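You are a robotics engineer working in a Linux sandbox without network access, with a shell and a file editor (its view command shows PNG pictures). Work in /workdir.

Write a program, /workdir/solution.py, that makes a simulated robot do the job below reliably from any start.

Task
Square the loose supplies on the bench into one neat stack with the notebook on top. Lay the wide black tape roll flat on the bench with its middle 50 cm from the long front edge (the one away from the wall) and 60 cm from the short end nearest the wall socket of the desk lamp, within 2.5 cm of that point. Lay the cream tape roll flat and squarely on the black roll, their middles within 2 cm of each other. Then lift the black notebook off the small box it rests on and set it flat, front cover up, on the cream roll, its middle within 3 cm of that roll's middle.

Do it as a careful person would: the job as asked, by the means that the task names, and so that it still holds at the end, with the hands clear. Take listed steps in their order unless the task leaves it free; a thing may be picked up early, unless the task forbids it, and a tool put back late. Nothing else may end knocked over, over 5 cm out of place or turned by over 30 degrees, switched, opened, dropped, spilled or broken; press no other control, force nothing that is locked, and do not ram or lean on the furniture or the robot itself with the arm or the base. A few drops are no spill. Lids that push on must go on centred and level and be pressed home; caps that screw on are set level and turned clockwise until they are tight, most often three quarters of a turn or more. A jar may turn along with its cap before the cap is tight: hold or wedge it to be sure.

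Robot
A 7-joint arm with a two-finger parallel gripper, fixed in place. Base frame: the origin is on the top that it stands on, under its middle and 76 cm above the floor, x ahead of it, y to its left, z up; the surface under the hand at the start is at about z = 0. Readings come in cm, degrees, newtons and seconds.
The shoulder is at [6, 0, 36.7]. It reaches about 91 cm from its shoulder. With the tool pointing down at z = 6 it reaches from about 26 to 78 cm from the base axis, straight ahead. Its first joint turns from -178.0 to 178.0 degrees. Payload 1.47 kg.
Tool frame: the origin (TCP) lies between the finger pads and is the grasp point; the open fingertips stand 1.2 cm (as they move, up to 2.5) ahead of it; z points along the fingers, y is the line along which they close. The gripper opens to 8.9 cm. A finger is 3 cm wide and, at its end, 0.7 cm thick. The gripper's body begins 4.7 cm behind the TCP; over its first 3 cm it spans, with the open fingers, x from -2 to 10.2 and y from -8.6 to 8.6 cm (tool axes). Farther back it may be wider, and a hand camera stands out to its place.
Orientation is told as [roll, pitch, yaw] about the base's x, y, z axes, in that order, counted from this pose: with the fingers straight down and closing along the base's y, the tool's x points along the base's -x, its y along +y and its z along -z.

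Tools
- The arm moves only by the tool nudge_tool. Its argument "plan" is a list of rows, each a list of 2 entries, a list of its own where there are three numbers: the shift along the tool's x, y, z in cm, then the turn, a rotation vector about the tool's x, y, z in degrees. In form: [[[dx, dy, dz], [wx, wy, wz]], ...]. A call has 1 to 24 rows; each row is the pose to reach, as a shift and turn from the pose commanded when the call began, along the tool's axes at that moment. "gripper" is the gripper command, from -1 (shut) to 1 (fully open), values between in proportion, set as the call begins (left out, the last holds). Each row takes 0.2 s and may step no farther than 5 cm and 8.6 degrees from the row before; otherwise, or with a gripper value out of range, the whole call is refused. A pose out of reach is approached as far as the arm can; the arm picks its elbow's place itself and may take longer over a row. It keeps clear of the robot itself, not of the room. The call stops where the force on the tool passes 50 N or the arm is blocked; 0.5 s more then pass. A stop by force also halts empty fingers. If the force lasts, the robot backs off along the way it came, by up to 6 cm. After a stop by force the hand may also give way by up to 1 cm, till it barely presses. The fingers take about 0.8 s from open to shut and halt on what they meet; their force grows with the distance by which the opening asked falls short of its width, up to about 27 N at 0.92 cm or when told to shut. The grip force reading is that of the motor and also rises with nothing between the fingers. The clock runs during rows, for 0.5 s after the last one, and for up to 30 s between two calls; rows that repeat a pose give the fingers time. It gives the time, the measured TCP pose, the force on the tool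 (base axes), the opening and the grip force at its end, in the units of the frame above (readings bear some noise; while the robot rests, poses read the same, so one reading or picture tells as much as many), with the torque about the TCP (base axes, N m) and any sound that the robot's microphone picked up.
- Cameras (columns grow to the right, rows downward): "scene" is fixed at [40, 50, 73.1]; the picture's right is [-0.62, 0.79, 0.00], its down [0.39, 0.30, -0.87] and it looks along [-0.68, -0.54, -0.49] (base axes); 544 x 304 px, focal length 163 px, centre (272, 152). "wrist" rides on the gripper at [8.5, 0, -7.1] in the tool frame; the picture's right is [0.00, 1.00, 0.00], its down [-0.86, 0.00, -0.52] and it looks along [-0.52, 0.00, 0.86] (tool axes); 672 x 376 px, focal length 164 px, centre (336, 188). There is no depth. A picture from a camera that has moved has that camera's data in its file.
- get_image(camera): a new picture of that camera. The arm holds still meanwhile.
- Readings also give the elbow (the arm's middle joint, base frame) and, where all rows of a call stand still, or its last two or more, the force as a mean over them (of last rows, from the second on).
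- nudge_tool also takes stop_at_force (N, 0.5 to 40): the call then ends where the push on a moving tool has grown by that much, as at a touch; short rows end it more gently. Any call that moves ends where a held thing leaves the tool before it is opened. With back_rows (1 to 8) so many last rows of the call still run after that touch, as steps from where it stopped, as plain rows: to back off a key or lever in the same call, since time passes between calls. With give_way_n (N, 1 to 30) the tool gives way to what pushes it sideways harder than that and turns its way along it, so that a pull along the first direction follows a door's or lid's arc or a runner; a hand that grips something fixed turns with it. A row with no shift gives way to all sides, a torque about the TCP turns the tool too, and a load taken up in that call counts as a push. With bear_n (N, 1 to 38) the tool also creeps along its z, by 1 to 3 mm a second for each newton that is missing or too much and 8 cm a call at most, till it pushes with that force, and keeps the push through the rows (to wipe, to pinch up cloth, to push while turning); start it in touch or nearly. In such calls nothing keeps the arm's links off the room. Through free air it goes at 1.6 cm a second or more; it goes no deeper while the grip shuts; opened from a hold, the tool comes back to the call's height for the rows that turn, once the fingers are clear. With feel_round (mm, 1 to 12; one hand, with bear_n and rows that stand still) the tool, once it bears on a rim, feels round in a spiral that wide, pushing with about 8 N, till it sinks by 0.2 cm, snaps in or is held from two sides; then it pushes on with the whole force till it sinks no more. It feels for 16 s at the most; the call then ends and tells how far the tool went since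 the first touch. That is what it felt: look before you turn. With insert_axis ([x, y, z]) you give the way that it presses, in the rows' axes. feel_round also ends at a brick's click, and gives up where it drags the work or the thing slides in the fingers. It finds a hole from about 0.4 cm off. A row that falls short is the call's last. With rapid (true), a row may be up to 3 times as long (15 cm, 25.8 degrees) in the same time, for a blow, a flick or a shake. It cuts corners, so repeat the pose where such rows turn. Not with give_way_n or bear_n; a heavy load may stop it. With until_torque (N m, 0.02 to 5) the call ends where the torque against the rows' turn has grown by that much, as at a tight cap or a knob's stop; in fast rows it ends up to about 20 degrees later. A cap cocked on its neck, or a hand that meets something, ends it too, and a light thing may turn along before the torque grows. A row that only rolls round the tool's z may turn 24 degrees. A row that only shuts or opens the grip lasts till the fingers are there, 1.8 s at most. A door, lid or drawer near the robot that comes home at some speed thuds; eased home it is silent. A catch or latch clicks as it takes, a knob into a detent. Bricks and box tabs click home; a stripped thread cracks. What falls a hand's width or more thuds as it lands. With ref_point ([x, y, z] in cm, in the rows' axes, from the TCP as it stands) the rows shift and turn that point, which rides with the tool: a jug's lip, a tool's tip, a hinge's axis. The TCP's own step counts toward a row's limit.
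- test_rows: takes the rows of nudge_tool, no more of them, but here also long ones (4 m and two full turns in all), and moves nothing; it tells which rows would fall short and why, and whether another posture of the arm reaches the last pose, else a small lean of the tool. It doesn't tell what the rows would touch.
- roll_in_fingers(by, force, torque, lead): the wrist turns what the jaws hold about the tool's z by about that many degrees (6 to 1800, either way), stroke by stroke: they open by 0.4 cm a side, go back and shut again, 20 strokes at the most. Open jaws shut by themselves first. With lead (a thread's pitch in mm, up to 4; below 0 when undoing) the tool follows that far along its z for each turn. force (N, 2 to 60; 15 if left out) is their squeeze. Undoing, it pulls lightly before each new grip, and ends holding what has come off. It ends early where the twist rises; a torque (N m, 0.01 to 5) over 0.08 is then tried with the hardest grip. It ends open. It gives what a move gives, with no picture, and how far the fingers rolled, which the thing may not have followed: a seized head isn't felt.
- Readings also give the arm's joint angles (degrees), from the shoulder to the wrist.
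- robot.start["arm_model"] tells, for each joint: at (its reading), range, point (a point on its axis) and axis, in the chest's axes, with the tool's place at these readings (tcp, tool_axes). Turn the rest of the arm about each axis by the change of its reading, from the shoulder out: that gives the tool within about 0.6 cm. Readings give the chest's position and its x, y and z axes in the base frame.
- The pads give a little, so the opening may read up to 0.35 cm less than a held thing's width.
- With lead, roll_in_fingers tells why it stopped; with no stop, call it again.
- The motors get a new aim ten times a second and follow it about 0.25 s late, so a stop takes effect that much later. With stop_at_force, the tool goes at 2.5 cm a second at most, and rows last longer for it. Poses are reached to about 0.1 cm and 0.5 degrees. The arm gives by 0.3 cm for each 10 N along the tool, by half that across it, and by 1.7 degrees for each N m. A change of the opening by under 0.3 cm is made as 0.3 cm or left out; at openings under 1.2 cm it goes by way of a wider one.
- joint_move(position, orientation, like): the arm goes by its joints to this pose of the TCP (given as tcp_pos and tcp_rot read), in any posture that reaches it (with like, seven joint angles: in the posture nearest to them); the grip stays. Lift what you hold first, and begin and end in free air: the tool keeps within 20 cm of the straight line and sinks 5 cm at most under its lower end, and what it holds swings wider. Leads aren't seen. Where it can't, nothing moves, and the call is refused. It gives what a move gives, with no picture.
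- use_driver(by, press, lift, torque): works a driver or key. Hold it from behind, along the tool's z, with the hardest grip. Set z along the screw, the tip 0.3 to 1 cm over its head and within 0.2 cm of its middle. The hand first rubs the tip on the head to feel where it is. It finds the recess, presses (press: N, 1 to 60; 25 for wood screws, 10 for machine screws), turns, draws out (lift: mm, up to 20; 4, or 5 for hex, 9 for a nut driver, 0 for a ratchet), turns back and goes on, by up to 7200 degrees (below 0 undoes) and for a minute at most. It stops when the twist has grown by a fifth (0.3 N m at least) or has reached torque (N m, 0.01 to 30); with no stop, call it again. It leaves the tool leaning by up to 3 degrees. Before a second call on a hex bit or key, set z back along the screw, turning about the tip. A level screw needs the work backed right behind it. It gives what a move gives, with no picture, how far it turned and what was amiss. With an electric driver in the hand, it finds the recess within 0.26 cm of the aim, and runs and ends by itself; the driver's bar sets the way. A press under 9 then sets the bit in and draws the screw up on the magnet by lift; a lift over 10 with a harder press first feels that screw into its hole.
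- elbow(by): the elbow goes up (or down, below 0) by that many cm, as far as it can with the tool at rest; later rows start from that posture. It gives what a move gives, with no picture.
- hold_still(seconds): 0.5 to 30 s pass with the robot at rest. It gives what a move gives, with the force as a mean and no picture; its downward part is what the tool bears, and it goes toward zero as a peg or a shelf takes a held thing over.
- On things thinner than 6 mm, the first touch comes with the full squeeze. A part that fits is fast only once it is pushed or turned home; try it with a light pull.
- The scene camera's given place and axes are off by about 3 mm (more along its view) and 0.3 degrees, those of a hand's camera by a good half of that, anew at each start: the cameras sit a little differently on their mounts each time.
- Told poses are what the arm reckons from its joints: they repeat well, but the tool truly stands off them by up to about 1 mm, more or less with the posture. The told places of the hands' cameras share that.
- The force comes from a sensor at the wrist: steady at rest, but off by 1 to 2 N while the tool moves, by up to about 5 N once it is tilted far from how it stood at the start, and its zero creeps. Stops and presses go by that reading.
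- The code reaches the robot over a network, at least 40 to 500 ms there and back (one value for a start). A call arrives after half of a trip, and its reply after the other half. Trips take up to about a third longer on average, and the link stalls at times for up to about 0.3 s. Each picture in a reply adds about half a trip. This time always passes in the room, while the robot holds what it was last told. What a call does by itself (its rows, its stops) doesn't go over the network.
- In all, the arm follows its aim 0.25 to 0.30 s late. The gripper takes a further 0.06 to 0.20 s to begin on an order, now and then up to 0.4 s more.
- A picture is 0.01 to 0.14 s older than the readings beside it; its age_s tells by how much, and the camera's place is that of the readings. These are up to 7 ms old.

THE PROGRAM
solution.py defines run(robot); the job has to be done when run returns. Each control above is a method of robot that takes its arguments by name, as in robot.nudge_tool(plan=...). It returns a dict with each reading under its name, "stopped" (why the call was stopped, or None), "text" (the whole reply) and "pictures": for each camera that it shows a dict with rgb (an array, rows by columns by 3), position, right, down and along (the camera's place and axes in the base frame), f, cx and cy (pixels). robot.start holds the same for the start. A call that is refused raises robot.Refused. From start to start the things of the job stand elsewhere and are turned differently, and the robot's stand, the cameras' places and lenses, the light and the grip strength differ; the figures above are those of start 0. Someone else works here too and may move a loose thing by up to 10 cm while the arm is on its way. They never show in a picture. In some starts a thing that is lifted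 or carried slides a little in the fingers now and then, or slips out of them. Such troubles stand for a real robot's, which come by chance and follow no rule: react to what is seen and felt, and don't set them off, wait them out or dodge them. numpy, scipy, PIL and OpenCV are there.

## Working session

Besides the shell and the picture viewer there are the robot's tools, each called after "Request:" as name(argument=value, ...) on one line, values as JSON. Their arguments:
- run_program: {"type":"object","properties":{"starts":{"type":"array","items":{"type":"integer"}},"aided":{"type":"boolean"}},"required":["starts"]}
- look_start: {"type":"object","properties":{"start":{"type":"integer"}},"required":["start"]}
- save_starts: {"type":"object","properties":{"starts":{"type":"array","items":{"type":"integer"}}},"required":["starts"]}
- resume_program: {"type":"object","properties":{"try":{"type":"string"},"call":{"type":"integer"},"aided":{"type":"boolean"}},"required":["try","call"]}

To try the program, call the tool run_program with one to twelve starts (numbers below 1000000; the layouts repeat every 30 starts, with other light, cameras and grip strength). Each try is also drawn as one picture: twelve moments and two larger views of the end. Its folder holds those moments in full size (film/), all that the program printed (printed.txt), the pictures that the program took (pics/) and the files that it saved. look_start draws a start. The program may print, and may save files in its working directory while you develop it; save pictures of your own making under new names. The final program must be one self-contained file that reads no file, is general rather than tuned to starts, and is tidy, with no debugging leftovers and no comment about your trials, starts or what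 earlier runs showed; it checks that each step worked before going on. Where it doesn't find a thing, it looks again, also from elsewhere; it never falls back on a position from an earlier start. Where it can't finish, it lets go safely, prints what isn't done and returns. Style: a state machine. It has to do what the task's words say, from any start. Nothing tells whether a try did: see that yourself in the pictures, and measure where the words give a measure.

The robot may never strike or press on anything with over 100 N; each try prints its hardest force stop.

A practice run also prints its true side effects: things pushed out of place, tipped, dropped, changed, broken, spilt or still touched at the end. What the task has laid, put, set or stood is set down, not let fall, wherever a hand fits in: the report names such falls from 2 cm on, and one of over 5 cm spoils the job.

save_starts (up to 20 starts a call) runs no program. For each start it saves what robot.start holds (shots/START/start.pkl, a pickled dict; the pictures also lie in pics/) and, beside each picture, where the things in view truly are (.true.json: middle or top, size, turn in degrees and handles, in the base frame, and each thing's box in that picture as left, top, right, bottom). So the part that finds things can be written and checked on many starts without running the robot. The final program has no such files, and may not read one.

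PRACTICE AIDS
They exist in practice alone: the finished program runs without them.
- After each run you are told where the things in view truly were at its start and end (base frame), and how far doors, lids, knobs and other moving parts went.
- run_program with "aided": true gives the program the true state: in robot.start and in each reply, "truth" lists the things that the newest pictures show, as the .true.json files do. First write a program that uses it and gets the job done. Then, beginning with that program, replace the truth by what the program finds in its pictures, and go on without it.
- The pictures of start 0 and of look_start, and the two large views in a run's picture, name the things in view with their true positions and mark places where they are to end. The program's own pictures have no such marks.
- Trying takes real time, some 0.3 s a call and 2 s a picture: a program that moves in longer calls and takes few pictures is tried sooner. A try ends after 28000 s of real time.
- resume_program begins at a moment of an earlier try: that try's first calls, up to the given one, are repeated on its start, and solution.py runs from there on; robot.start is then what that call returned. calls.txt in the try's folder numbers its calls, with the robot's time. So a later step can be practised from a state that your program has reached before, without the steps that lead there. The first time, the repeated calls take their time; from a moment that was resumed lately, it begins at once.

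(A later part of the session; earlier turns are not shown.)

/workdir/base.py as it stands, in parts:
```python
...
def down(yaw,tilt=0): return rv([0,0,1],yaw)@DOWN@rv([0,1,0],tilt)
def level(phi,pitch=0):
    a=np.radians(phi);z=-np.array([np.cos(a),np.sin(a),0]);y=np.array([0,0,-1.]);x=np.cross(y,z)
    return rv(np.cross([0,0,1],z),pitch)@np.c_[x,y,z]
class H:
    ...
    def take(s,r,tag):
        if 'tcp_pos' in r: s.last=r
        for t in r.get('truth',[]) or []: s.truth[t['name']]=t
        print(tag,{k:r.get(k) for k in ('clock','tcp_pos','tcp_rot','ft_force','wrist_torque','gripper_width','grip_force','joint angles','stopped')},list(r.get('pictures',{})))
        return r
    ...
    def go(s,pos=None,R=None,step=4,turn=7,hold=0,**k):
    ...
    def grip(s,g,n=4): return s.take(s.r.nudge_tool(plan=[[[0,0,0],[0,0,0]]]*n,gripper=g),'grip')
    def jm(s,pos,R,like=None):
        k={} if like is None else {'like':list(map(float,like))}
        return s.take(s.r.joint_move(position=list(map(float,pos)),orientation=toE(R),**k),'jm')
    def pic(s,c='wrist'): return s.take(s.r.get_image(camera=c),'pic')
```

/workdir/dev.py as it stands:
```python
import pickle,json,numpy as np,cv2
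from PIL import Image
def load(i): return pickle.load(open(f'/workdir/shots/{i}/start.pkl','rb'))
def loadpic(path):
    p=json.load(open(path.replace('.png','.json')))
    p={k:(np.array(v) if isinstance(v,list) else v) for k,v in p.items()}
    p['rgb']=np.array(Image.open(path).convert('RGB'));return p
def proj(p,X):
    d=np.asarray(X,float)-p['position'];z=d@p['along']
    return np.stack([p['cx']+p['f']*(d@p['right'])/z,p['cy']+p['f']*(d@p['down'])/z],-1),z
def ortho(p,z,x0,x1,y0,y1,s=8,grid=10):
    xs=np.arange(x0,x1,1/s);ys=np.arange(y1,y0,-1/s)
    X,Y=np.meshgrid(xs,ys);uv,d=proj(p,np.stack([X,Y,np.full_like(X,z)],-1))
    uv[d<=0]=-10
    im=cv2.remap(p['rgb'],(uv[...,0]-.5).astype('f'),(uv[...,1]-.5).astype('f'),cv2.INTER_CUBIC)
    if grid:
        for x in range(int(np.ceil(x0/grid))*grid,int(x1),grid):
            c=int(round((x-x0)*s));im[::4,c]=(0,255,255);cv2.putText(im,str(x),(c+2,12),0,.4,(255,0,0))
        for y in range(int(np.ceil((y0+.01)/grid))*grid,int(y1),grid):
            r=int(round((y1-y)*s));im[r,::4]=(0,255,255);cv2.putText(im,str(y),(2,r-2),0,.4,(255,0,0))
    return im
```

```bash
cd /workdir; cut -c1-330 runs/004_start0/printed.txt | head -90; ls runs/004_start0 runs/004_start0/pics; cat runs/004_start0/calls.txt | cut -c1-150 | head -30
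```

```text
start {'clock': 0.0, 'tcp_pos': [32.88, -40.99, 25.0], 'tcp_rot': [0.0, 0.0, 0.0], 'ft_force': [0.0, 0.0, 0.0], 'wrist_torque': [0.0, 0.0, 0.0], 'gripper_width': 8.89, 'grip_force': 0.2, 'joint angles': [-51.9, 8.9, -5.0, 119.4, 1.0, 51.7, 122.5], 'stopped': None} ['scene', 'wrist']
jm {'clock': 5.8, 'tcp_pos': [50.02, -21.96, 44.97], 'tcp_rot': [0.2, 25.0, -89.9], 'ft_force': [-0.3, 0.6, 1.2], 'wrist_torque': [-0.17, -0.04, -0.02], 'gripper_width': 8.89, 'grip_force': 0.1, 'joint angles': [-47.4, 15.1, 12.9, 79.1, 17.4, 100.2, -123.6], 'stopped': None} []
clock: 5.8
tcp_pos: [50.02, -21.96, 44.97]
tcp_rot: [0.2, 25.0, -89.9]
ft_force: [-0.3, 0.6, 1.2]
wrist_torque: [-0.17, -0.04, -0.02]
gripper_width: 8.89
grip_force: 0.1
joint angles: [-47.4, 15.1, 12.9, 79.1, 17.4, 100.2, -123.6]
elbow: [15.4, -8.51, 63.68]
chest position: [0.0, -0.01, 36.67]
chest axes: [[1.0, 0.0, 0.0], [0.0, 1.0, 0.0], [0.0, 0.0, 1.0]]
pic {'clock': None, 'tcp_pos': None, 'tcp_rot': None, 'ft_force': None, 'wrist_torque': None, 'gripper_width': None, 'grip_force': None, 'joint angles': None, 'stopped': None} ['wrist']
taken ['stopped', 'text', 'taken', 'truth', 'pictures']
go {'clock': 8.0, 'tcp_pos': [50.0, -22.06, 40.1], 'tcp_rot': [-0.2, 0.0, -89.7], 'ft_force': [0.2, 0.3, 0.3], 'wrist_torque': [-0.05, 0.02, 0.0], 'gripper_width': 8.89, 'grip_force': 0.0, 'joint angles': [-40.7, 2.7, 14.5, 101.7, -0.8, 75.9, -116.3], 'stopped': None} []
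clock: 8.0
tcp_pos: [50.0, -22.06, 40.1]
tcp_rot: [-0.2, 0.0, -89.7]
ft_force: [0.2, 0.3, 0.3]
wrist_torque: [-0.05, 0.02, 0.0]
gripper_width: 8.89
grip_force: 0.0
joint angles: [-40.7, 2.7, 14.5, 101.7, -0.8, 75.9, -116.3]
elbow: [11.79, -3.21, 65.69]
joints allow a turn about the tool's z of: [290.0, -60.0]
chest position: [0.0, -0.01, 36.67]
chest axes: [[1.0, 0.0, 0.0], [0.0, 1.0, 0.0], [0.0, 0.0, 1.0]] ['stopped', 'text', 'clock', 'tcp_pos', 'tcp_rot', 'ft_force', 'wrist_torque', 'gripper_width', 'grip_force', 'joint angles', 'elbow', "joints allow a turn about the tool's z of", 'chest position', 'chest axes', 'truth', 'pictures']
go {'clock': 11.7, 'tcp_pos': [44.92, -24.9, 34.87], 'tcp_rot': [0.2, 19.9, 179.6], 'ft_force': [-0.5, -0.5, 0.3], 'wrist_torque': [0.07, -0.04, 0.02], 'gripper_width': 8.89, 'grip_force': 0.2, 'joint angles': [-46.5, -13.3, 9.1, 132.6, 19.3, 45.9, -48.6], 'stopped': None} []
go {'clock': 13.8, 'tcp_pos': [24.98, -33.1, 29.97], 'tcp_rot': [0.0, 0.3, -149.6], 'ft_force': [0.2, 0.1, 0.4], 'wrist_torque': [0.0, 0.03, -0.01], 'gripper_width': 8.89, 'grip_force': 0.1, 'joint angles': [-56.0, -15.1, -4.1, 137.3, -0.9, 57.7, -89.8], 'stopped': None} []
go {'clock': 16.5, 'tcp_pos': [15.0, -34.96, 24.98], 'tcp_rot': [0.0, 0.3, -90.3], 'ft_force': [-0.1, 0.4, 0.1], 'wrist_torque': [-0.06, -0.01, -0.01], 'gripper_width': 8.89, 'grip_force': 0.1, 'joint angles': [-53.1, -15.7, -22.2, 145.6, -7.7, 49.5, -159.2], 'stopped': None} []
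go {'clock': 19.8, 'tcp_pos': [40.04, -15.04, 24.88], 'tcp_rot': [-0.2, 0.0, -90.2], 'ft_force': [0.3, 0.0, 0.0], 'wrist_torque': [0.0, 0.03, -0.02], 'gripper_width': 3.56, 'grip_force': 0.2, 'joint angles': [-32.9, -12.4, 8.9, 143.7, 2.5, 48.9, -115.6], 'stopped': None} []
jm {'clock': 22.9, 'tcp_pos': [35.02, -15.03, 20.01], 'tcp_rot': [-90.0, -0.2, -44.9], 'ft_force': [1.0, -0.7, 1.6], 'wrist_torque': [0.15, -0.21, -0.18], 'gripper_width': 3.56, 'grip_force': 0.0, 'joint angles': [4.1, 41.9, 1.1, 112.8, -43.2, 109.4, -106.3], 'stopped': None} []
pic {'clock': None, 'tcp_pos': None, 'tcp_rot': None, 'ft_force': None, 'wrist_torque': None, 'gripper_width': None, 'grip_force': None, 'joint angles': None, 'stopped': None} ['wrist']
pic {'clock': None, 'tcp_pos': None, 'tcp_rot': None, 'ft_force': None, 'wrist_torque': None, 'gripper_width': None, 'grip_force': None, 'joint angles': None, 'stopped': None} ['scene']
go {'clock': 25.5, 'tcp_pos': [34.99, -14.93, 9.98], 'tcp_rot': [-90.2, 0.3, -45.1], 'ft_force': [1.2, 0.0, 1.8], 'wrist_torque': [0.18, -0.25, -0.14], 'gripper_width': 3.56, 'grip_force': 0.1, 'joint angles': [3.8, 58.4, 0.7, 103.8, -42.2, 104.0, -101.6], 'stopped': None} []
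go {'clock': 27.1, 'tcp_pos': [34.99, -15.04, 7.99], 'tcp_rot': [-89.7, -0.3, -45.1], 'ft_force': [1.2, -0.6, 1.6], 'wrist_torque': [0.16, -0.22, -0.2], 'gripper_width': 3.56, 'grip_force': 0.2, 'joint angles': [3.7, 61.3, 0.6, 101.9, -42.2, 102.6, -100.5], 'stopped': None} []
go {'clock': 28.3, 'tcp_pos': [35.01, -15.01, 7.39], 'tcp_rot': [-90.1, 0.3, -45.1], 'ft_force': [1.3, -0.1, 1.7], 'wrist_torque': [0.15, -0.21, -0.16], 'gripper_width': 3.56, 'grip_force': 0.0, 'joint angles': [3.8, 62.8, 0.6, 100.7, -42.2, 102.9, -101.0], 'stopped': None} []
go {'clock': 29.8, 'tcp_pos': [35.03, -14.98, 6.8], 'tcp_rot': [-90.0, -0.2, -45.0], 'ft_force': [1.1, -0.1, 1.7], 'wrist_torque': [0.16, -0.21, -0.13], 'gripper_width': 3.56, 'grip_force': 0.0, 'joint angles': [3.9, 63.7, 0.5, 100.0, -42.1, 102.6, -100.3], 'stopped': "stopped in row 1: the force on the tool changed by as much a
clock: 29.8
tcp_pos: [35.03, -14.98, 6.8]
tcp_rot: [-90.0, -0.2, -45.0]
ft_force: [1.1, -0.1, 1.7]
wrist_torque: [0.16, -0.21, -0.13]
gripper_width: 3.56
grip_force: 0.0
joint angles: [3.9, 63.7, 0.5, 100.0, -42.1, 102.6, -100.3]
elbow: [34.51, 1.99, 45.03]
joints allow a turn about the tool's z of: [340.0, -90.0]
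chest position: [0.0, -0.01, 36.67]
chest axes: [[1.0, 0.0, 0.0], [0.0, 1.0, 0.0], [0.0, 0.0, 1.0]]
stopped in row 1: the force on the tool changed by as much as was asked; the commanded pose now lies on the row's line, as far along as the tool got
go {'clock': 31.5, 'tcp_pos': [34.92, -15.04, 9.95], 'tcp_rot': [-90.1, 0.3, -45.1], 'ft_force': [0.9, -0.6, 1.3], 'wrist_torque': [0.13, -0.18, -0.17], 'gripper_width': 5.36, 'grip_force': 0.0, 'joint angles': [3.7, 58.2, 0.7, 104.1, -42.3, 103.8, -101.6], 'stopped': None} []
go {'clock': 33.8, 'tcp_pos': [35.05, -14.95, 7.44], 'tcp_rot': [-89.8, 0.3, -45.0], 'ft_force': [2.0, 1.3, 4.8], 'wrist_torque': [0.38, -0.46, -0.09], 'gripper_width': 5.36, 'grip_force': 0.0, 'joint angles': [3.7, 62.4, 0.7, 100.9, -42.2, 102.7, -100.9], 'stopped': "stopped in row 2: the force on the tool changed by as much as
go {'clock': 35.4, 'tcp_pos': [34.94, -14.99, 9.99], 'tcp_rot': [-90.3, -0.3, -44.9], 'ft_force': [1.0, -0.5, 1.2], 'wrist_torque': [0.1, -0.17, -0.17], 'gripper_width': 1.77, 'grip_force': 0.1, 'joint angles': [3.9, 58.4, 0.6, 104.0, -42.3, 103.9, -101.1], 'stopped': None} []
go {'clock': 38.3, 'tcp_pos': [34.96, -15.01, 6.03], 'tcp_rot': [-90.1, -0.3, -44.9], 'ft_force': [1.4, -0.3, 3.3], 'wrist_torque': [0.21, -0.3, -0.18], 'gripper_width': 1.72, 'grip_force': 0.0, 'joint angles': [3.9, 65.1, 0.5, 99.1, -42.1, 102.3, -99.9], 'stopped': "stopped in row 2: the force on the tool changed by as much as 
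go {'clock': 39.9, 'tcp_pos': [35.02, -15.0, 10.02], 'tcp_rot': [-90.1, 0.2, -44.9], 'ft_force': [0.9, -0.4, 1.6], 'wrist_torque': [0.15, -0.22, -0.15], 'gripper_width': 3.51, 'grip_force': 0.0, 'joint angles': [3.8, 58.3, 0.8, 104.0, -42.4, 103.9, -101.6], 'stopped': None} []
go {'clock': 41.6, 'tcp_pos': [27.01, -27.03, 7.34], 'tcp_rot': [-89.7, 0.3, -60.2], 'ft_force': [0.7, 0.0, 1.7], 'wrist_torque': [0.1, -0.25, -0.06], 'gripper_width': 3.51, 'grip_force': 0.0, 'joint angles': [-10.7, 61.2, -7.6, 105.9, -43.9, 94.6, -104.1], 'stopped': None} []
pic {'clock': None, 'tcp_pos': None, 'tcp_rot': None, 'ft_force': None, 'wrist_torque': None, 'gripper_width': None, 'grip_force': None, 'joint angles': None, 'stopped': None} ['wrist']
pic {'clock': None, 'tcp_pos': None, 'tcp_rot': None, 'ft_force': None, 'wrist_torque': None, 'gripper_width': None, 'grip_force': None, 'joint angles': None, 'stopped': None} ['scene']
runs/004_start0:
calls.txt
film
film.png
pics
printed.txt
solution.py

runs/004_start0/pics:
000_scene.json
000_scene.png
000_wrist.json
000_wrist.png
003_wrist.json
003_wrist.png
012_wrist.json
012_wrist.png
013_scene.json
013_scene.png
027_wrist.json
027_wrist.png
028_scene.json
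028_scene.png
1 5.8 s joint_move
2 6.1 s get_image
3 8.0 s nudge_tool
4 11.7 s nudge_tool
5 13.8 s nudge_tool
6 16.5 s nudge_tool
7 19.8 s nudge_tool
8 22.9 s joint_move
9 23.3 s get_image
10 23.8 s get_image
11 25.5 s nudge_tool
12 27.1 s nudge_tool
13 28.3 s nudge_tool
14 29.8 s nudge_tool
15 31.5 s nudge_tool
16 33.8 s nudge_tool
17 35.4 s nudge_tool
18 38.3 s nudge_tool
19 39.9 s nudge_tool
20 41.6 s nudge_tool
21 42.0 s get_image
22 42.5 s get_image
```

View /workdir/runs/004_start0/film.png

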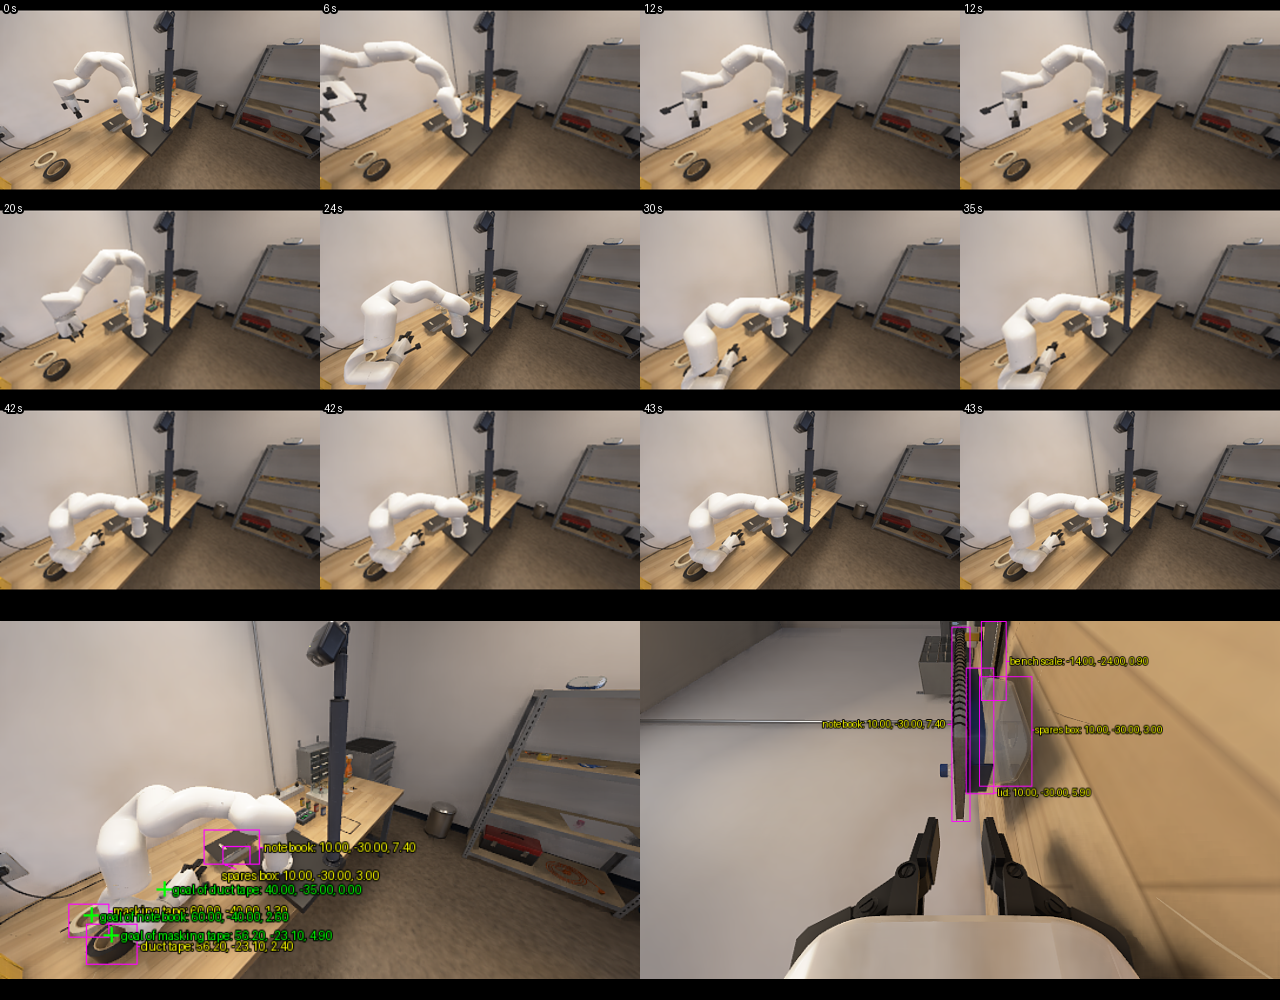

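```bash
cd /workdir; python3 - <<'E'
import sys;sys.path.insert(0,'/workdir')
from dev import *
d='/workdir/runs/004_start0/pics/'
a=loadpic(d+'003_wrist.png');b=loadpic(d+'027_wrist.png');print(a['position'],a['along'])
M=np.hstack([a['rgb'],b['rgb']]);Image.fromarray(M).save('/workdir/pics/o1.png')
# lamp head triangulation
def ray(p,u,v): return p['along']+p['right']*(u-p['cx'])/p['f']+p['down']*(v-p['cy'])/p['f']
def tri(obs):
    A=np.zeros((3,3));bb=np.zeros(3)
    for i,u,v in obs:
        p=load(i)['pictures']['scene'];r=ray(p,u,v);r/=np.linalg.norm(r);P=np.eye(3)-np.outer(r,r);A+=P;bb+=P@p['position']
    return np.linalg.solve(A,bb)
print('shade mouth',tri([(8,306,131),(14,271,72),(13,446,80),(5,344,28),(28,200,120)]))
print('shade top',tri([(8,305,111),(14,268,49),(13,495,36),(28,197,103)]))
E
```

```text
[ 49.98 -17.2   54.92] [ 0.0023 -0.1079 -0.9941]
shade mouth [ 80.30359629 -50.95176734  34.62609517]
shade top [ 82.11455061 -52.19839453  43.99122381]
```

View /workdir/pics/o1.png

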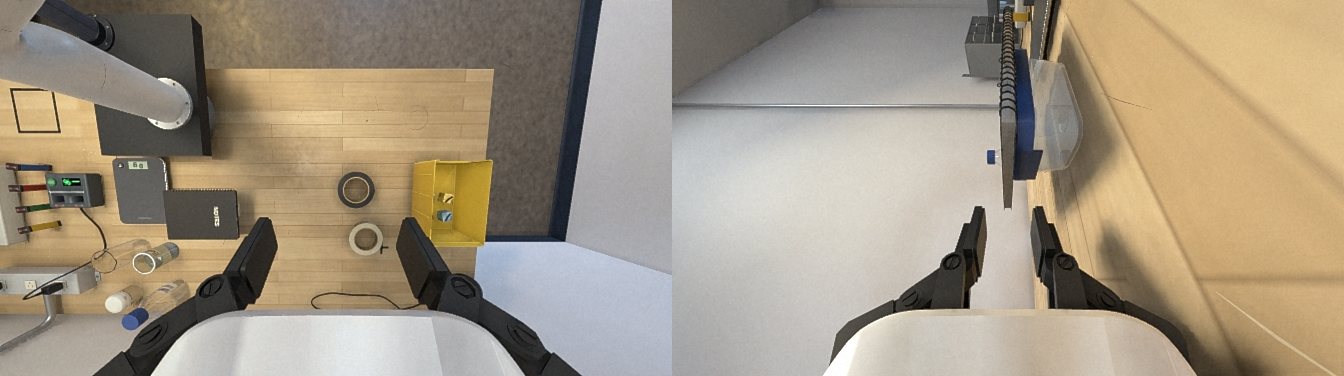

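```bash
cd /workdir; python3 - <<'E'
s=open('base.py').read()
s=s.replace("""print(tag,{k:r.get(k) for k in ('clock','tcp_pos','tcp_rot','ft_force','wrist_torque','gripper_width','grip_force','joint angles','stopped')},list(r.get('pictures',{})))""",
"""if 'tcp_pos' in r: print(tag,*[r.get(k) for k in ('clock','tcp_pos','tcp_rot','ft_force','wrist_torque','gripper_width','grip_force')],np.round(r['joint angles']).astype(int).tolist(),(r['stopped'] or '')[:60])
        else: print(tag,[(t['name'],t['centre'],t['yaw'],t['tilt']) for t in r.get('truth',[]) if t['name'] in ('duct tape','masking tape','notebook','lid')])""")
s+='''    def still(s): return s.take(s.r.hold_still(seconds=0.6),'still')
def G(w): return w/8.89*2-1
'''
open('base.py','w').write(s)
E
cat base.py > solution.py; cat >> solution.py <<'E'
def run(robot):
    h=H(robot)
    r=h.jm([50,-30,45],down(-90,28),[-20,10,0,110,0,70,-100])
    h.pic()
    nb=np.array(h.truth['notebook']['centre']);goal=np.array([nb[0]+30,-35,0])
    R=down(-90)
    for name,zg,z0,rm in (('duct tape',3.7,0,4.8),('masking tape',2.8,4.8,4.7)):
        c=np.array(h.truth[name]['centre']);c[2]=0;off=np.array([-rm,0,0])
        h.go(c+[0,0,18],R,gripper=1);h.pic()
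        c=np.array(h.truth[name]['centre']);c[2]=0
        h.go(c+off+[0,0,10],R,gripper=G(5));h.pic();h.still()
        h.go(c+off+[0,0,zg],R,stop_at_force=5)
        h.grip(-1);h.pic()
        h.go(c+off+[0,0,zg+z0+3],R);h.still();h.pic()
        h.go(goal+off+[0,0,zg+z0+3],R);h.still();h.pic()
        h.go(goal+off+[0,0,zg+z0-.5],R,stop_at_force=3);h.still()
        h.grip(G(4.5));h.go(goal+off+[0,0,18],R);h.go(goal+[0,0,20],R,gripper=1);h.pic()
    h.go(nb+[5,0,20],down(-90,10));h.pic()
    h.jm([nb[0]+19,-24,20],level(30),[-20,50,0,110,-52,100,-101])
    h.go([nb[0]+15,-27,7.45],level(28),gripper=G(3));h.pic();h.still()
E
```

```text
(no output)
```

Request:
run_program(starts=[24], aided=true)

```text
start 24: the program ran to its end; ended at 64 s after 48 calls; force stops 0; side effects: none; picture: runs/005_start24/film.png
truly, at the start (base frame, cm): duct tape middle [60.7, -23.7, 2.4], turned -140.0 degrees; lab bench top [-5.0, -27.5, 0.0], turned -90.0 degrees; masking tape middle [65.0, -40.0, 1.3], turned -90.0 degrees; notebook middle [15.0, -30.0, 7.4], turned -90.0 degrees
truly, at the end (base frame, cm): duct tape middle [44.9, -35.1, 2.4], turned -141.0 degrees; lab bench top [-5.0, -27.5, 0.0], turned -90.0 degrees; masking tape middle [45.0, -35.1, 6.1], turned -89.0 degrees; notebook middle [15.0, -30.0, 7.4], turned -90.0 degrees; lid middle [15.0, -30.0, 5.9], turned 0.0 degrees; spares box middle [15.0, -30.0, 3.0], turned 0.0 degrees; ballast pot middle [-3.0, -45.0, 4.3], turned 180.0 degrees; bench scale middle [-9.0, -24.0, 0.9], turned 180.0 degrees
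truly, parts that move: desk lamp switch slides from 0 (shut) to 2 (open) mm: -0 at the start, -0 to -0 on the way, -0 at the end
0] 2.03 20.5 [-35, 57, -2, 68, 2, 56, -128] 
still 44.5 [60.29, -40.06, 10.57] [-0.3, 0.0, -90.0] [0.0, 0.2, -1.1] [-0.02, 0.05, 0.01] 2.03 19.7 [-35, 57, -2, 68, 2, 56, -128] 
pic [('duct tape', [44.9, -35.1, 2.4], -141.0, 0), ('masking tape', [64.9, -40.1, 9.0], -89.0, 0), ('notebook', [15.0, -30.0, 7.4], -90.0, 0)]
go 46.6 [40.32, -35.03, 10.58] [-0.3, 0.1, -90.0] [-0.1, 0.1, -0.9] [-0.02, 0.03, 0.01] 2.03 20.0 [-43, 26, -3, 124, 2, 31, -137] 
still 47.8 [40.31, -35.03, 10.61] [0.1, 0.0, -90.0] [-0.3, 0.1, -0.8] [-0.01, 0.0, 0.01] 2.03 20.0 [-43, 26, -2, 124, 2, 30, -137] 
pic [('duct tape', [44.9, -35.1, 2.4], -141.0, 0), ('masking tape', [44.9, -35.1, 9.1], -89.0, 0), ('notebook', [15.0, -30.0, 7.4], -90.0, 0), ('lid', [15.0, -30.0, 5.9], 0.0, 0)]
go 50.2 [40.33, -35.06, 7.57] [0.1, 0.0, -90.0] [-0.1, 0.1, 0.8] [-0.01, 0.08, 0.0] 2.03 19.7 [-42, 30, -4, 123, 4, 26, -139] stopped in row 1: the force on the tool changed by as much a
still 51.6 [40.33, -35.06, 7.57] [0.1, 0.0, -90.0] [-0.2, -0.1, 0.6] [0.0, 0.08, 0.01] 2.03 20.3 [-42, 30, -4, 123, 4, 26, -139] 
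grip 53.7 [40.33, -35.06, 7.57] [0.1, 0.0, -90.0] [0.1, 0.0, 0.4] [0.0, 0.02, 0.01] 4.52 0.1 [-42, 30, -4, 123, 4, 26, -139] 
go 55.0 [40.29, -34.97, 18.02] [0.2, -0.2, -90.0] [-0.1, -0.1, -0.2] [0.01, -0.03, 0.02] 4.47 0.1 [-41, 16, -5, 123, 2, 41, -137] 
go 56.6 [45.03, -34.98, 19.94] [-0.4, 0.0, -89.7] [-0.1, -0.1, -0.1] [0.01, -0.02, 0.01] 8.84 0.1 [-39, 20, -3, 114, 1, 47, -133] 
pic [('duct tape', [44.9, -35.1, 2.4], -141.0, 0), ('masking tape', [45.0, -35.1, 6.1], -89.0, 0), ('notebook', [15.0, -30.0, 7.4], -90.0, 0), ('lid', [15.0, -30.0, 5.9], 0.0, 0)]
go 58.9 [19.93, -30.05, 27.38] [0.1, 10.3, -90.1] [0.4, 0.3, -0.4] [-0.02, 0.07, 0.02] 8.84 0.0 [-51, -16, -16, 141, 0, 64, -156] 
pic [('duct tape', [44.9, -35.1, 2.4], -141.0, 0), ('masking tape', [45.0, -35.1, 6.1], -89.0, 0), ('notebook', [15.0, -30.0, 7.4], -90.0, 0)]
jm 61.1 [34.01, -24.02, 20.04] [-89.7, -0.2, -60.1] [-1.0, 0.7, -1.0] [-0.08, 0.12, 0.2] 8.84 0.0 [-9, 47, -3, 103, -44, 111, -112] 
go 62.6 [29.87, -26.99, 7.4] [-90.5, 0.1, -61.8] [-1.2, 1.1, -0.8] [-0.05, 0.09, 0.26] 3.04 0.1 [-13, 64, -4, 98, -44, 101, -106] 
pic [('duct tape', [44.9, -35.1, 2.4], -141.0, 0), ('masking tape', [45.0, -35.1, 6.1], -89.0, 0), ('notebook', [15.0, -30.0, 7.4], -90.0, 0), ('lid', [15.0, -30.0, 5.9], 0.0, 0)]
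still 63.9 [29.85, -26.95, 7.43] [-90.3, 0.2, -61.7] [-0.9, 1.2, -0.8] [-0.06, 0.1, 0.25] 3.04 0.0 [-13, 64, -4, 98, -44, 101, -106]
```

```bash
cd /workdir; grep -v '^pic' runs/005_start24/printed.txt | cut -c1-130 | head -24; cat > mont.py <<'E'
import sys,glob
from PIL import Image,ImageDraw
def mont(files,out='/workdir/pics/o1.png',cols=3,sc=1.0):
    ims=[Image.open(f).convert('RGB') for f in files]
    w=int(max(i.width for i in ims)*sc);h=int(max(i.height for i in ims)*sc)
    M=Image.new('RGB',(w*cols,h*((len(ims)+cols-1)//cols)))
    for j,(im,f) in enumerate(zip(ims,files)):
        im=im.resize((int(im.width*sc),int(im.height*sc)),Image.LANCZOS);ImageDraw.Draw(im).text((3,3),f.split('/')[-1],fill=(255,0,0));M.paste(im,((j%cols)*w,(j//cols)*h))
    M.save(out)
if __name__=='__main__':
    d=sys.argv[1];fs=sorted(glob.glob(d+'/pics/*.png'));fs=[f for f in fs if '000_' not in f]
    a,b=(int(sys.argv[2]),int(sys.argv[3])) if len(sys.argv)>3 else (0,99)
    mont(fs[a:b or None],cols=int(sys.argv[5]) if len(sys.argv)>5 else 3,sc=float(sys.argv[4]) if len(sys.argv)>4 else .75)
E
python3 mont.py runs/005_start24
```

```text
start 0.0 [29.41, -23.93, 27.69] [0.0, 0.0, 0.0] [0.0, 0.0, 0.0] [0.0, 0.0, 0.0] 8.87 0.1 [-51, -23, 5, 148, 2, 55, 132] 
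jm 5.9 [50.06, -30.02, 44.99] [-0.1, 27.9, -89.9] [0.2, 0.3, -0.4] [-0.01, 0.04, 0.02] 8.87 0.1 [-44, 32, 0, 54, 21, 113, -129] 
go 8.4 [60.66, -23.64, 18.02] [-0.1, 0.1, -90.1] [-0.3, 0.5, -0.3] [-0.08, -0.06, -0.01] 8.87 0.1 [-20, 34, -5, 96, 4, 51, -116] 
go 9.8 [55.95, -23.75, 10.04] [0.2, 0.2, -90.3] [-0.2, 0.2, -0.2] [-0.03, -0.03, 0.01] 4.99 0.1 [-22, 35, -4, 109, 4, 36, -118] 
still 11.2 [55.95, -23.74, 10.04] [0.1, 0.1, -90.3] [-0.2, 0.1, -0.2] [-0.03, -0.03, 0.01] 4.99 0.1 [-22, 35, -4, 109, 4, 36, -118
go 14.3 [55.93, -23.69, 3.68] [0.1, 0.2, -89.8] [0.1, 0.4, 0.2] [-0.07, 0.01, 0.01] 4.99 0.0 [-23, 44, -3, 107, 4, 30, -119] 
grip 16.4 [55.91, -23.68, 3.67] [0.0, -0.3, -89.7] [0.3, -0.1, 0.2] [-0.01, -0.06, -0.04] 2.15 20.2 [-22, 44, -3, 107, 4, 30, -118
go 17.4 [55.72, -23.61, 6.51] [-0.3, 0.3, -89.7] [-0.7, 0.2, -2.5] [-0.01, 0.04, 0.01] 2.15 19.6 [-23, 40, -3, 108, 4, 33, -118] 
still 18.6 [55.89, -23.71, 6.7] [-0.1, 0.2, -89.7] [-0.1, 0.1, -2.0] [-0.02, 0.09, 0.0] 2.15 20.4 [-23, 40, -3, 108, 4, 33, -118] 
go 21.2 [40.2, -34.94, 6.65] [0.2, 0.2, -90.2] [0.2, 0.4, -2.2] [-0.06, 0.15, 0.01] 2.15 20.2 [-41, 31, -4, 124, 6, 25, -140] 
still 22.4 [40.19, -34.94, 6.65] [0.2, 0.2, -90.2] [0.1, 0.4, -2.2] [-0.05, 0.14, 0.01] 2.15 20.2 [-41, 31, -4, 124, 6, 25, -140] 
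go 24.7 [40.2, -34.93, 3.68] [0.0, -0.3, -90.2] [-0.1, 0.4, -1.0] [-0.07, 0.02, 0.02] 2.15 20.4 [-41, 36, -4, 123, 6, 21, -139] st
still 25.9 [40.18, -34.93, 3.68] [0.0, -0.3, -90.2] [-0.1, 0.3, -1.6] [-0.05, 0.05, 0.01] 2.15 20.6 [-41, 36, -4, 123, 6, 21, -139
grip 28.6 [40.18, -34.93, 3.67] [0.0, -0.3, -90.2] [0.1, 0.1, 0.1] [-0.03, 0.01, 0.01] 4.52 0.1 [-41, 36, -4, 123, 6, 21, -139] 
go 30.0 [40.11, -35.04, 18.01] [-0.1, 0.0, -89.8] [-0.2, 0.5, -0.3] [-0.1, -0.04, 0.0] 4.52 0.1 [-40, 16, -6, 123, 2, 41, -138] 
go 31.6 [45.05, -35.03, 19.98] [0.0, 0.0, -90.4] [-0.1, 0.1, 0.2] [-0.02, -0.01, 0.01] 8.84 0.1 [-38, 19, -4, 114, 2, 47, -133] 
go 33.6 [65.05, -39.91, 18.09] [-0.1, -0.1, -90.0] [-0.1, -0.2, 0.3] [0.02, -0.03, 0.01] 8.84 0.1 [-33, 64, -2, 42, 1, 74, -124] 
go 35.0 [60.4, -40.01, 10.17] [0.2, -0.1, -89.9] [0.7, 0.2, 0.6] [-0.04, 0.06, 0.01] 4.96 0.0 [-36, 57, -1, 68, 1, 54, -127] 
still 36.3 [60.26, -40.04, 9.96] [0.2, 0.1, -90.0] [0.0, 0.5, 0.0] [-0.08, 0.0, 0.0] 4.96 0.1 [-36, 57, -1, 69, 1, 54, -127] 
go 39.9 [60.36, -39.93, 2.76] [0.2, 0.1, -90.0] [0.2, 0.1, 0.1] [-0.02, 0.02, 0.01] 4.96 0.1 [-35, 66, -2, 65, 3, 49, -128] 
grip 41.9 [60.34, -39.93, 2.75] [0.2, 0.1, -90.0] [-0.2, 0.2, 0.0] [0.04, -0.03, 0.03] 2.03 20.2 [-35, 66, -2, 65, 3, 49, -128] 
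go 43.3 [60.28, -40.05, 10.56] [-0.3, 0.0, -90.0] [0.1, 0.3, -1.0] [-0.04, 0.04, 0.0] 2.03 20.5 [-35, 57, -2, 68, 2, 56, -128] 
still 44.5 [60.29, -40.06, 10.57] [-0.3, 0.0, -90.0] [0.0, 0.2, -1.1] [-0.02, 0.05, 0.01] 2.03 19.7 [-35, 57, -2, 68, 2, 56, -128]
go 46.6 [40.32, -35.03, 10.58] [-0.3, 0.1, -90.0] [-0.1, 0.1, -0.9] [-0.02, 0.03, 0.01] 2.03 20.0 [-43, 26, -3, 124, 2, 31, -137] 
```

View /workdir/pics/o1.png

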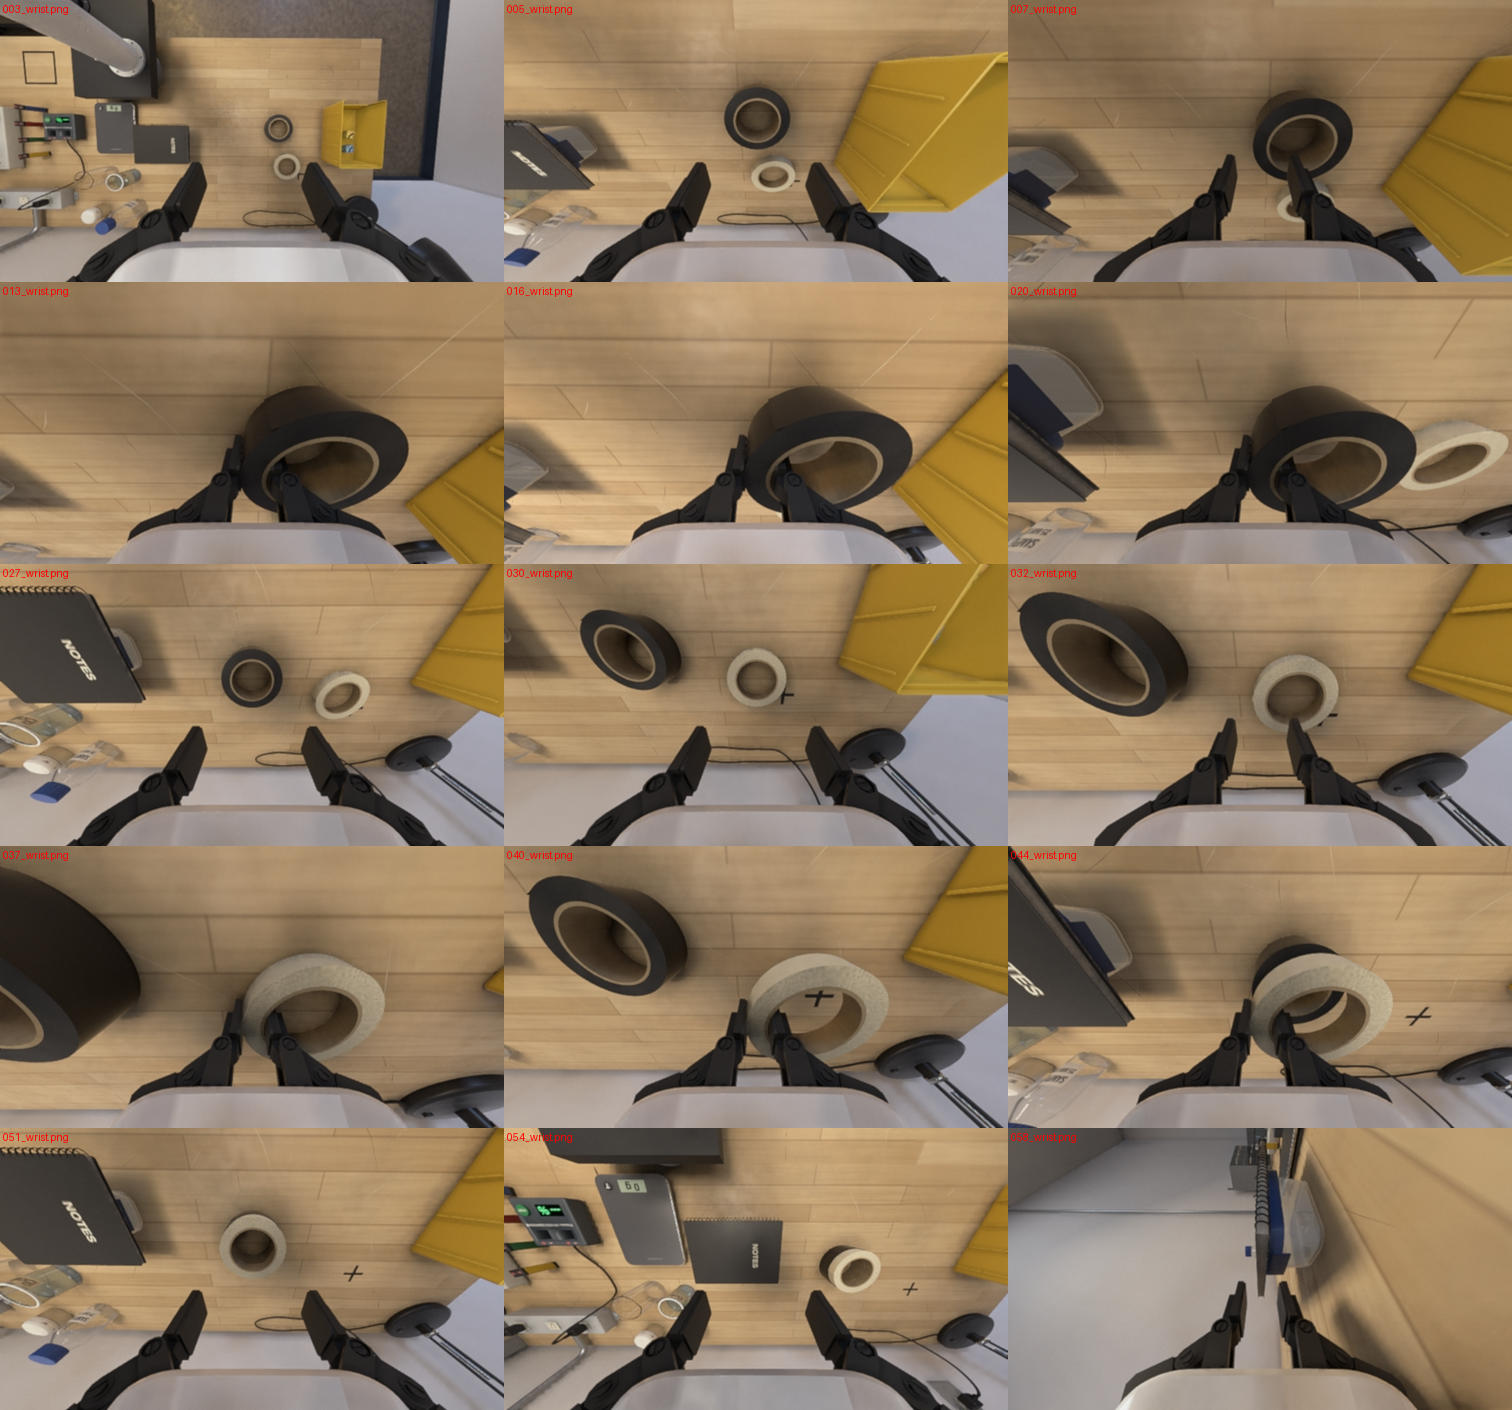

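```bash
cd /workdir; cat base.py > solution.py; cat >> solution.py <<'E'
def run(robot):
    h=H(robot)
    h.pic()
    nb=np.array([15,-30,7.45]);goal=np.array([45,-35,0])
    phi=24;u=lambda f:np.array([np.cos(np.radians(f)),np.sin(np.radians(f)),0])
    R=level(phi)
    h.go(nb+u(phi)*15.5,R);h.still();h.pic()
    h.go(nb+u(phi)*10.5,R,stop_at_force=2);h.still();h.pic()
    h.go(h.p+u(phi)*.2,R)
    h.grip(-1);h.pic();h.still()
    d=np.linalg.norm((h.p-nb)[:2]);print('d',d)
    h.go(h.p+[0,0,4],R);h.still();h.pic();h.pic('scene')
    h.go(h.p+[0,0,2],R);h.still();h.pic()
    h.go(goal+u(80)*d+[0,0,12],level(80),step=2,turn=4);h.still();h.pic();h.pic('scene')
    h.go(goal+u(80)*d+[0,0,7.5],level(80),stop_at_force=3);h.still();h.pic()
    h.grip(G(3));h.pic()
    h.go(h.p+u(80)*6);h.go(h.p+[0,0,10]);h.pic();h.pic('scene')
E
```

```text
(no output)
```

Request:
resume_program(try="runs/005_start24", call=48, aided=true)

```text
start 24: the program ran to its end; ended at 93 s after 31 calls; force stops 0; side effects: none; picture: runs/006_start24/film.png
truly, at the start (base frame, cm): duct tape middle [60.7, -23.7, 2.4], turned -140.0 degrees; lab bench top [-5.0, -27.5, 0.0], turned -90.0 degrees; masking tape middle [65.0, -40.0, 1.3], turned -90.0 degrees; notebook middle [15.0, -30.0, 7.4], turned -90.0 degrees
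truly, at the end (base frame, cm): duct tape middle [44.9, -35.1, 2.4], turned -141.0 degrees; lab bench top [-5.0, -27.5, 0.0], turned -90.0 degrees; masking tape middle [45.0, -35.1, 6.1], turned -89.0 degrees; notebook middle [45.0, -35.7, 8.0], turned -35.0 degrees; lid middle [14.4, -30.2, 5.9], turned -1.0 degrees; cube bin middle [88.0, -26.0, 6.3], turned 180.0 degrees
truly, parts that move: bench scale tare button slides from 0 (shut) to 2 (open) mm: -0 at the start, -0 to -0 on the way, -0 at the end
 5.9], -1.0, 0)]
go 78.0 [25.27, -25.48, 13.42] [-90.1, 0.1, -66.0] [-0.9, 1.1, -3.8] [0.12, -0.26, 0.23] 1.33 19.9 [-14, 51, -4, 112, -42, 100, -104] 
still 79.2 [25.29, -25.48, 13.4] [-90.1, 0.1, -66.0] [-1.1, 1.1, -4.0] [0.11, -0.23, 0.24] 1.33 20.5 [-14, 51, -4, 112, -42, 100, -104] 
pic [('duct tape', [44.9, -35.1, 2.4], -141.0, 0), ('masking tape', [45.0, -35.1, 6.1], -89.0, 0), ('notebook', [14.5, -30.3, 13.2], -91.0, 1), ('lid', [14.4, -30.2, 5.9], -1.0, 0)]
go 83.0 [46.87, -23.89, 11.97] [-89.8, 0.6, -10.0] [-1.2, 0.4, -3.5] [0.27, -0.05, 0.23] 1.33 19.8 [3, 53, -2, 112, -78, 92, -106] 
still 84.2 [46.91, -23.82, 12.01] [-90.0, 0.1, -10.0] [-0.7, 0.3, -3.7] [0.28, -0.06, 0.14] 1.33 19.9 [3, 53, -2, 112, -78, 92, -106] 
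pic [('duct tape', [44.9, -35.1, 2.4], -141.0, 0), ('masking tape', [45.0, -35.1, 6.1], -89.0, 0), ('notebook', [44.9, -35.5, 11.8], -35.0, 1)]
pic [('duct tape', [44.9, -35.1, 2.4], -141.0, 0), ('masking tape', [45.0, -35.1, 6.1], -89.0, 0), ('notebook', [44.9, -35.5, 11.8], -35.0, 1), ('lid', [14.4, -30.2, 5.9], -1.0, 0)]
go 87.1 [46.95, -24.06, 7.94] [-90.7, 0.0, -10.0] [-0.8, 0.2, -2.6] [0.14, -0.03, 0.18] 1.28 20.4 [3, 60, -2, 106, -78, 91, -104] stopped in row 2: the force on the tool changed by as much a
still 88.3 [47.0, -23.99, 7.96] [-90.7, 0.0, -10.1] [-1.1, -0.4, -1.1] [-0.13, 0.02, 0.15] 1.28 19.9 [3, 60, -2, 106, -78, 91, -104] 
pic [('duct tape', [44.9, -35.1, 2.4], -141.0, 0), ('masking tape', [45.0, -35.1, 6.1], -89.0, 0), ('notebook', [45.0, -35.7, 8.0], -35.0, 0), ('lid', [14.4, -30.2, 5.9], -1.0, 0)]
grip 90.3 [47.0, -23.99, 7.97] [-90.2, 0.0, -10.1] [-0.8, 0.7, -0.8] [-0.13, 0.02, 0.17] 2.96 0.0 [3, 60, -2, 106, -78, 91, -104] 
pic [('duct tape', [44.9, -35.1, 2.4], -141.0, 0), ('masking tape', [45.0, -35.1, 6.1], -89.0, 0), ('notebook', [45.0, -35.7, 8.0], -35.0, 0), ('lid', [14.4, -30.2, 5.9], -1.0, 0)]
go 91.5 [47.88, -18.12, 7.91] [-90.1, 0.0, -9.9] [-0.8, 0.5, -0.7] [-0.1, 0.01, 0.15] 2.96 0.2 [8, 61, 1, 103, -73, 96, -104] 
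go 92.9 [47.93, -18.07, 17.99] [-90.0, 0.0, -9.9] [-0.8, 0.5, -0.7] [-0.13, 0.02, 0.17] 2.96 0.2 [8, 44, 1, 114, -73, 97, -110] 
pic [('duct tape', [44.9, -35.1, 2.4], -141.0, 0), ('masking tape', [45.0, -35.1, 6.1], -89.0, 0), ('notebook', [45.0, -35.7, 8.0], -35.0, 0), ('lid', [14.4, -30.2, 5.9], -1.0, 0)]
pic [('duct tape', [44.9, -35.1, 2.4], -141.0, 0), ('masking tape', [45.0, -35.1, 6.1], -89.0, 0), ('notebook', [45.0, -35.7, 8.0], -35.0, 0), ('lid', [14.4, -30.2, 5.9], -1.0, 0)]
```

```bash
cd /workdir; cut -c1-220 runs/006_start24/printed.txt | sed "s/('duct tape'.*('notebook'/NB/" | head -19; python3 mont.py runs/006_start24 -13 0 .7
```

```text
start 63.9 [29.86, -26.95, 7.44] [-90.3, 0.2, -61.7] [-0.9, 1.2, -0.8] [-0.06, 0.1, 0.25] 3.04 0.1 [-13, 64, -4, 98, -44, 101, -106] 
pic [NB, [15.0, -30.0, 7.4], -90.0, 0), ('lid', [15.0, -30.0, 5.9], 0.0, 0)]
go 64.9 [29.23, -23.74, 7.47] [-90.0, -0.1, -66.0] [-1.1, 0.8, -0.7] [-0.04, 0.09, 0.19] 3.04 0.0 [-12, 64, -3, 98, -39, 103, -103] 
still 66.1 [29.23, -23.73, 7.45] [-90.0, -0.2, -66.1] [-0.9, 0.8, -0.8] [-0.04, 0.09, 0.18] 3.04 0.0 [-12, 64, -3, 98, -39, 103, -103] 
pic [NB, [15.0, -30.0, 7.4], -90.0, 0), ('lid', [15.0, -30.0, 5.9], 0.0, 0)]
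go 69.1 [25.09, -25.58, 7.44] [-90.0, -0.2, -66.1] [-1.0, 0.8, -0.7] [-0.04, 0.08, 0.19] 3.04 0.1 [-15, 61, -4, 106, -41, 97, -101] stopped in row 2: the force on the tool changed by as much a
still 70.3 [25.11, -25.57, 7.43] [-90.0, -0.2, -66.1] [-1.0, 0.8, -0.7] [-0.04, 0.07, 0.19] 3.04 0.1 [-15, 61, -4, 106, -41, 97, -101] 
pic [NB, [14.4, -30.2, 7.4], -91.0, 0), ('lid', [14.4, -30.2, 5.9], -1.0, 0)]
go 71.3 [25.23, -25.41, 7.43] [-90.1, 0.6, -66.1] [-1.0, 1.0, -0.7] [-0.04, 0.09, 0.21] 3.04 0.1 [-15, 61, -4, 106, -41, 98, -102] 
grip 73.2 [25.24, -25.4, 7.44] [-90.1, 0.3, -66.1] [-0.9, 0.9, -0.5] [-0.19, 0.05, 0.2] 1.33 20.4 [-15, 61, -4, 106, -41, 98, -102] 
pic [NB, [14.4, -30.2, 7.4], -91.0, 0), ('lid', [14.4, -30.2, 5.9], -1.0, 0)]
still 74.5 [25.24, -25.4, 7.44] [-90.1, 0.3, -66.1] [-1.0, 1.0, -0.5] [-0.19, 0.04, 0.22] 1.33 19.9 [-15, 61, -4, 106, -41, 98, -102] 
d 11.225756099256744
go 75.6 [25.23, -25.43, 11.45] [-89.5, 0.1, -66.1] [-0.7, 1.0, -3.7] [0.1, -0.26, 0.2] 1.33 19.8 [-15, 54, -4, 111, -42, 99, -103] 
still 76.8 [25.23, -25.4, 11.42] [-89.7, -0.1, -66.0] [-0.8, 0.9, -3.9] [0.1, -0.24, 0.19] 1.33 19.6 [-15, 54, -4, 111, -42, 99, -103] 
pic [NB, [14.4, -30.2, 11.2], -91.0, 1), ('lid', [14.4, -30.2, 5.9], -1.0, 0)]
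pic [NB, [14.4, -30.2, 11.2], -91.0, 1), ('lid', [14.4, -30.2, 5.9], -1.0, 0)]
go 78.0 [25.27, -25.48, 13.42] [-90.1, 0.1, -66.0] [-0.9, 1.1, -3.8] [0.12, -0.26, 0.23] 1.33 19.9 [-14, 51, -4, 112, -42, 100, -104] 
still 79.2 [25.29, -25.48, 13.4] [-90.1, 0.1, -66.0] [-1.1, 1.1, -4.0] [0.11, -0.23, 0.24] 1.33 20.5 [-14, 51, -4, 112, -42, 100, -104] 
```

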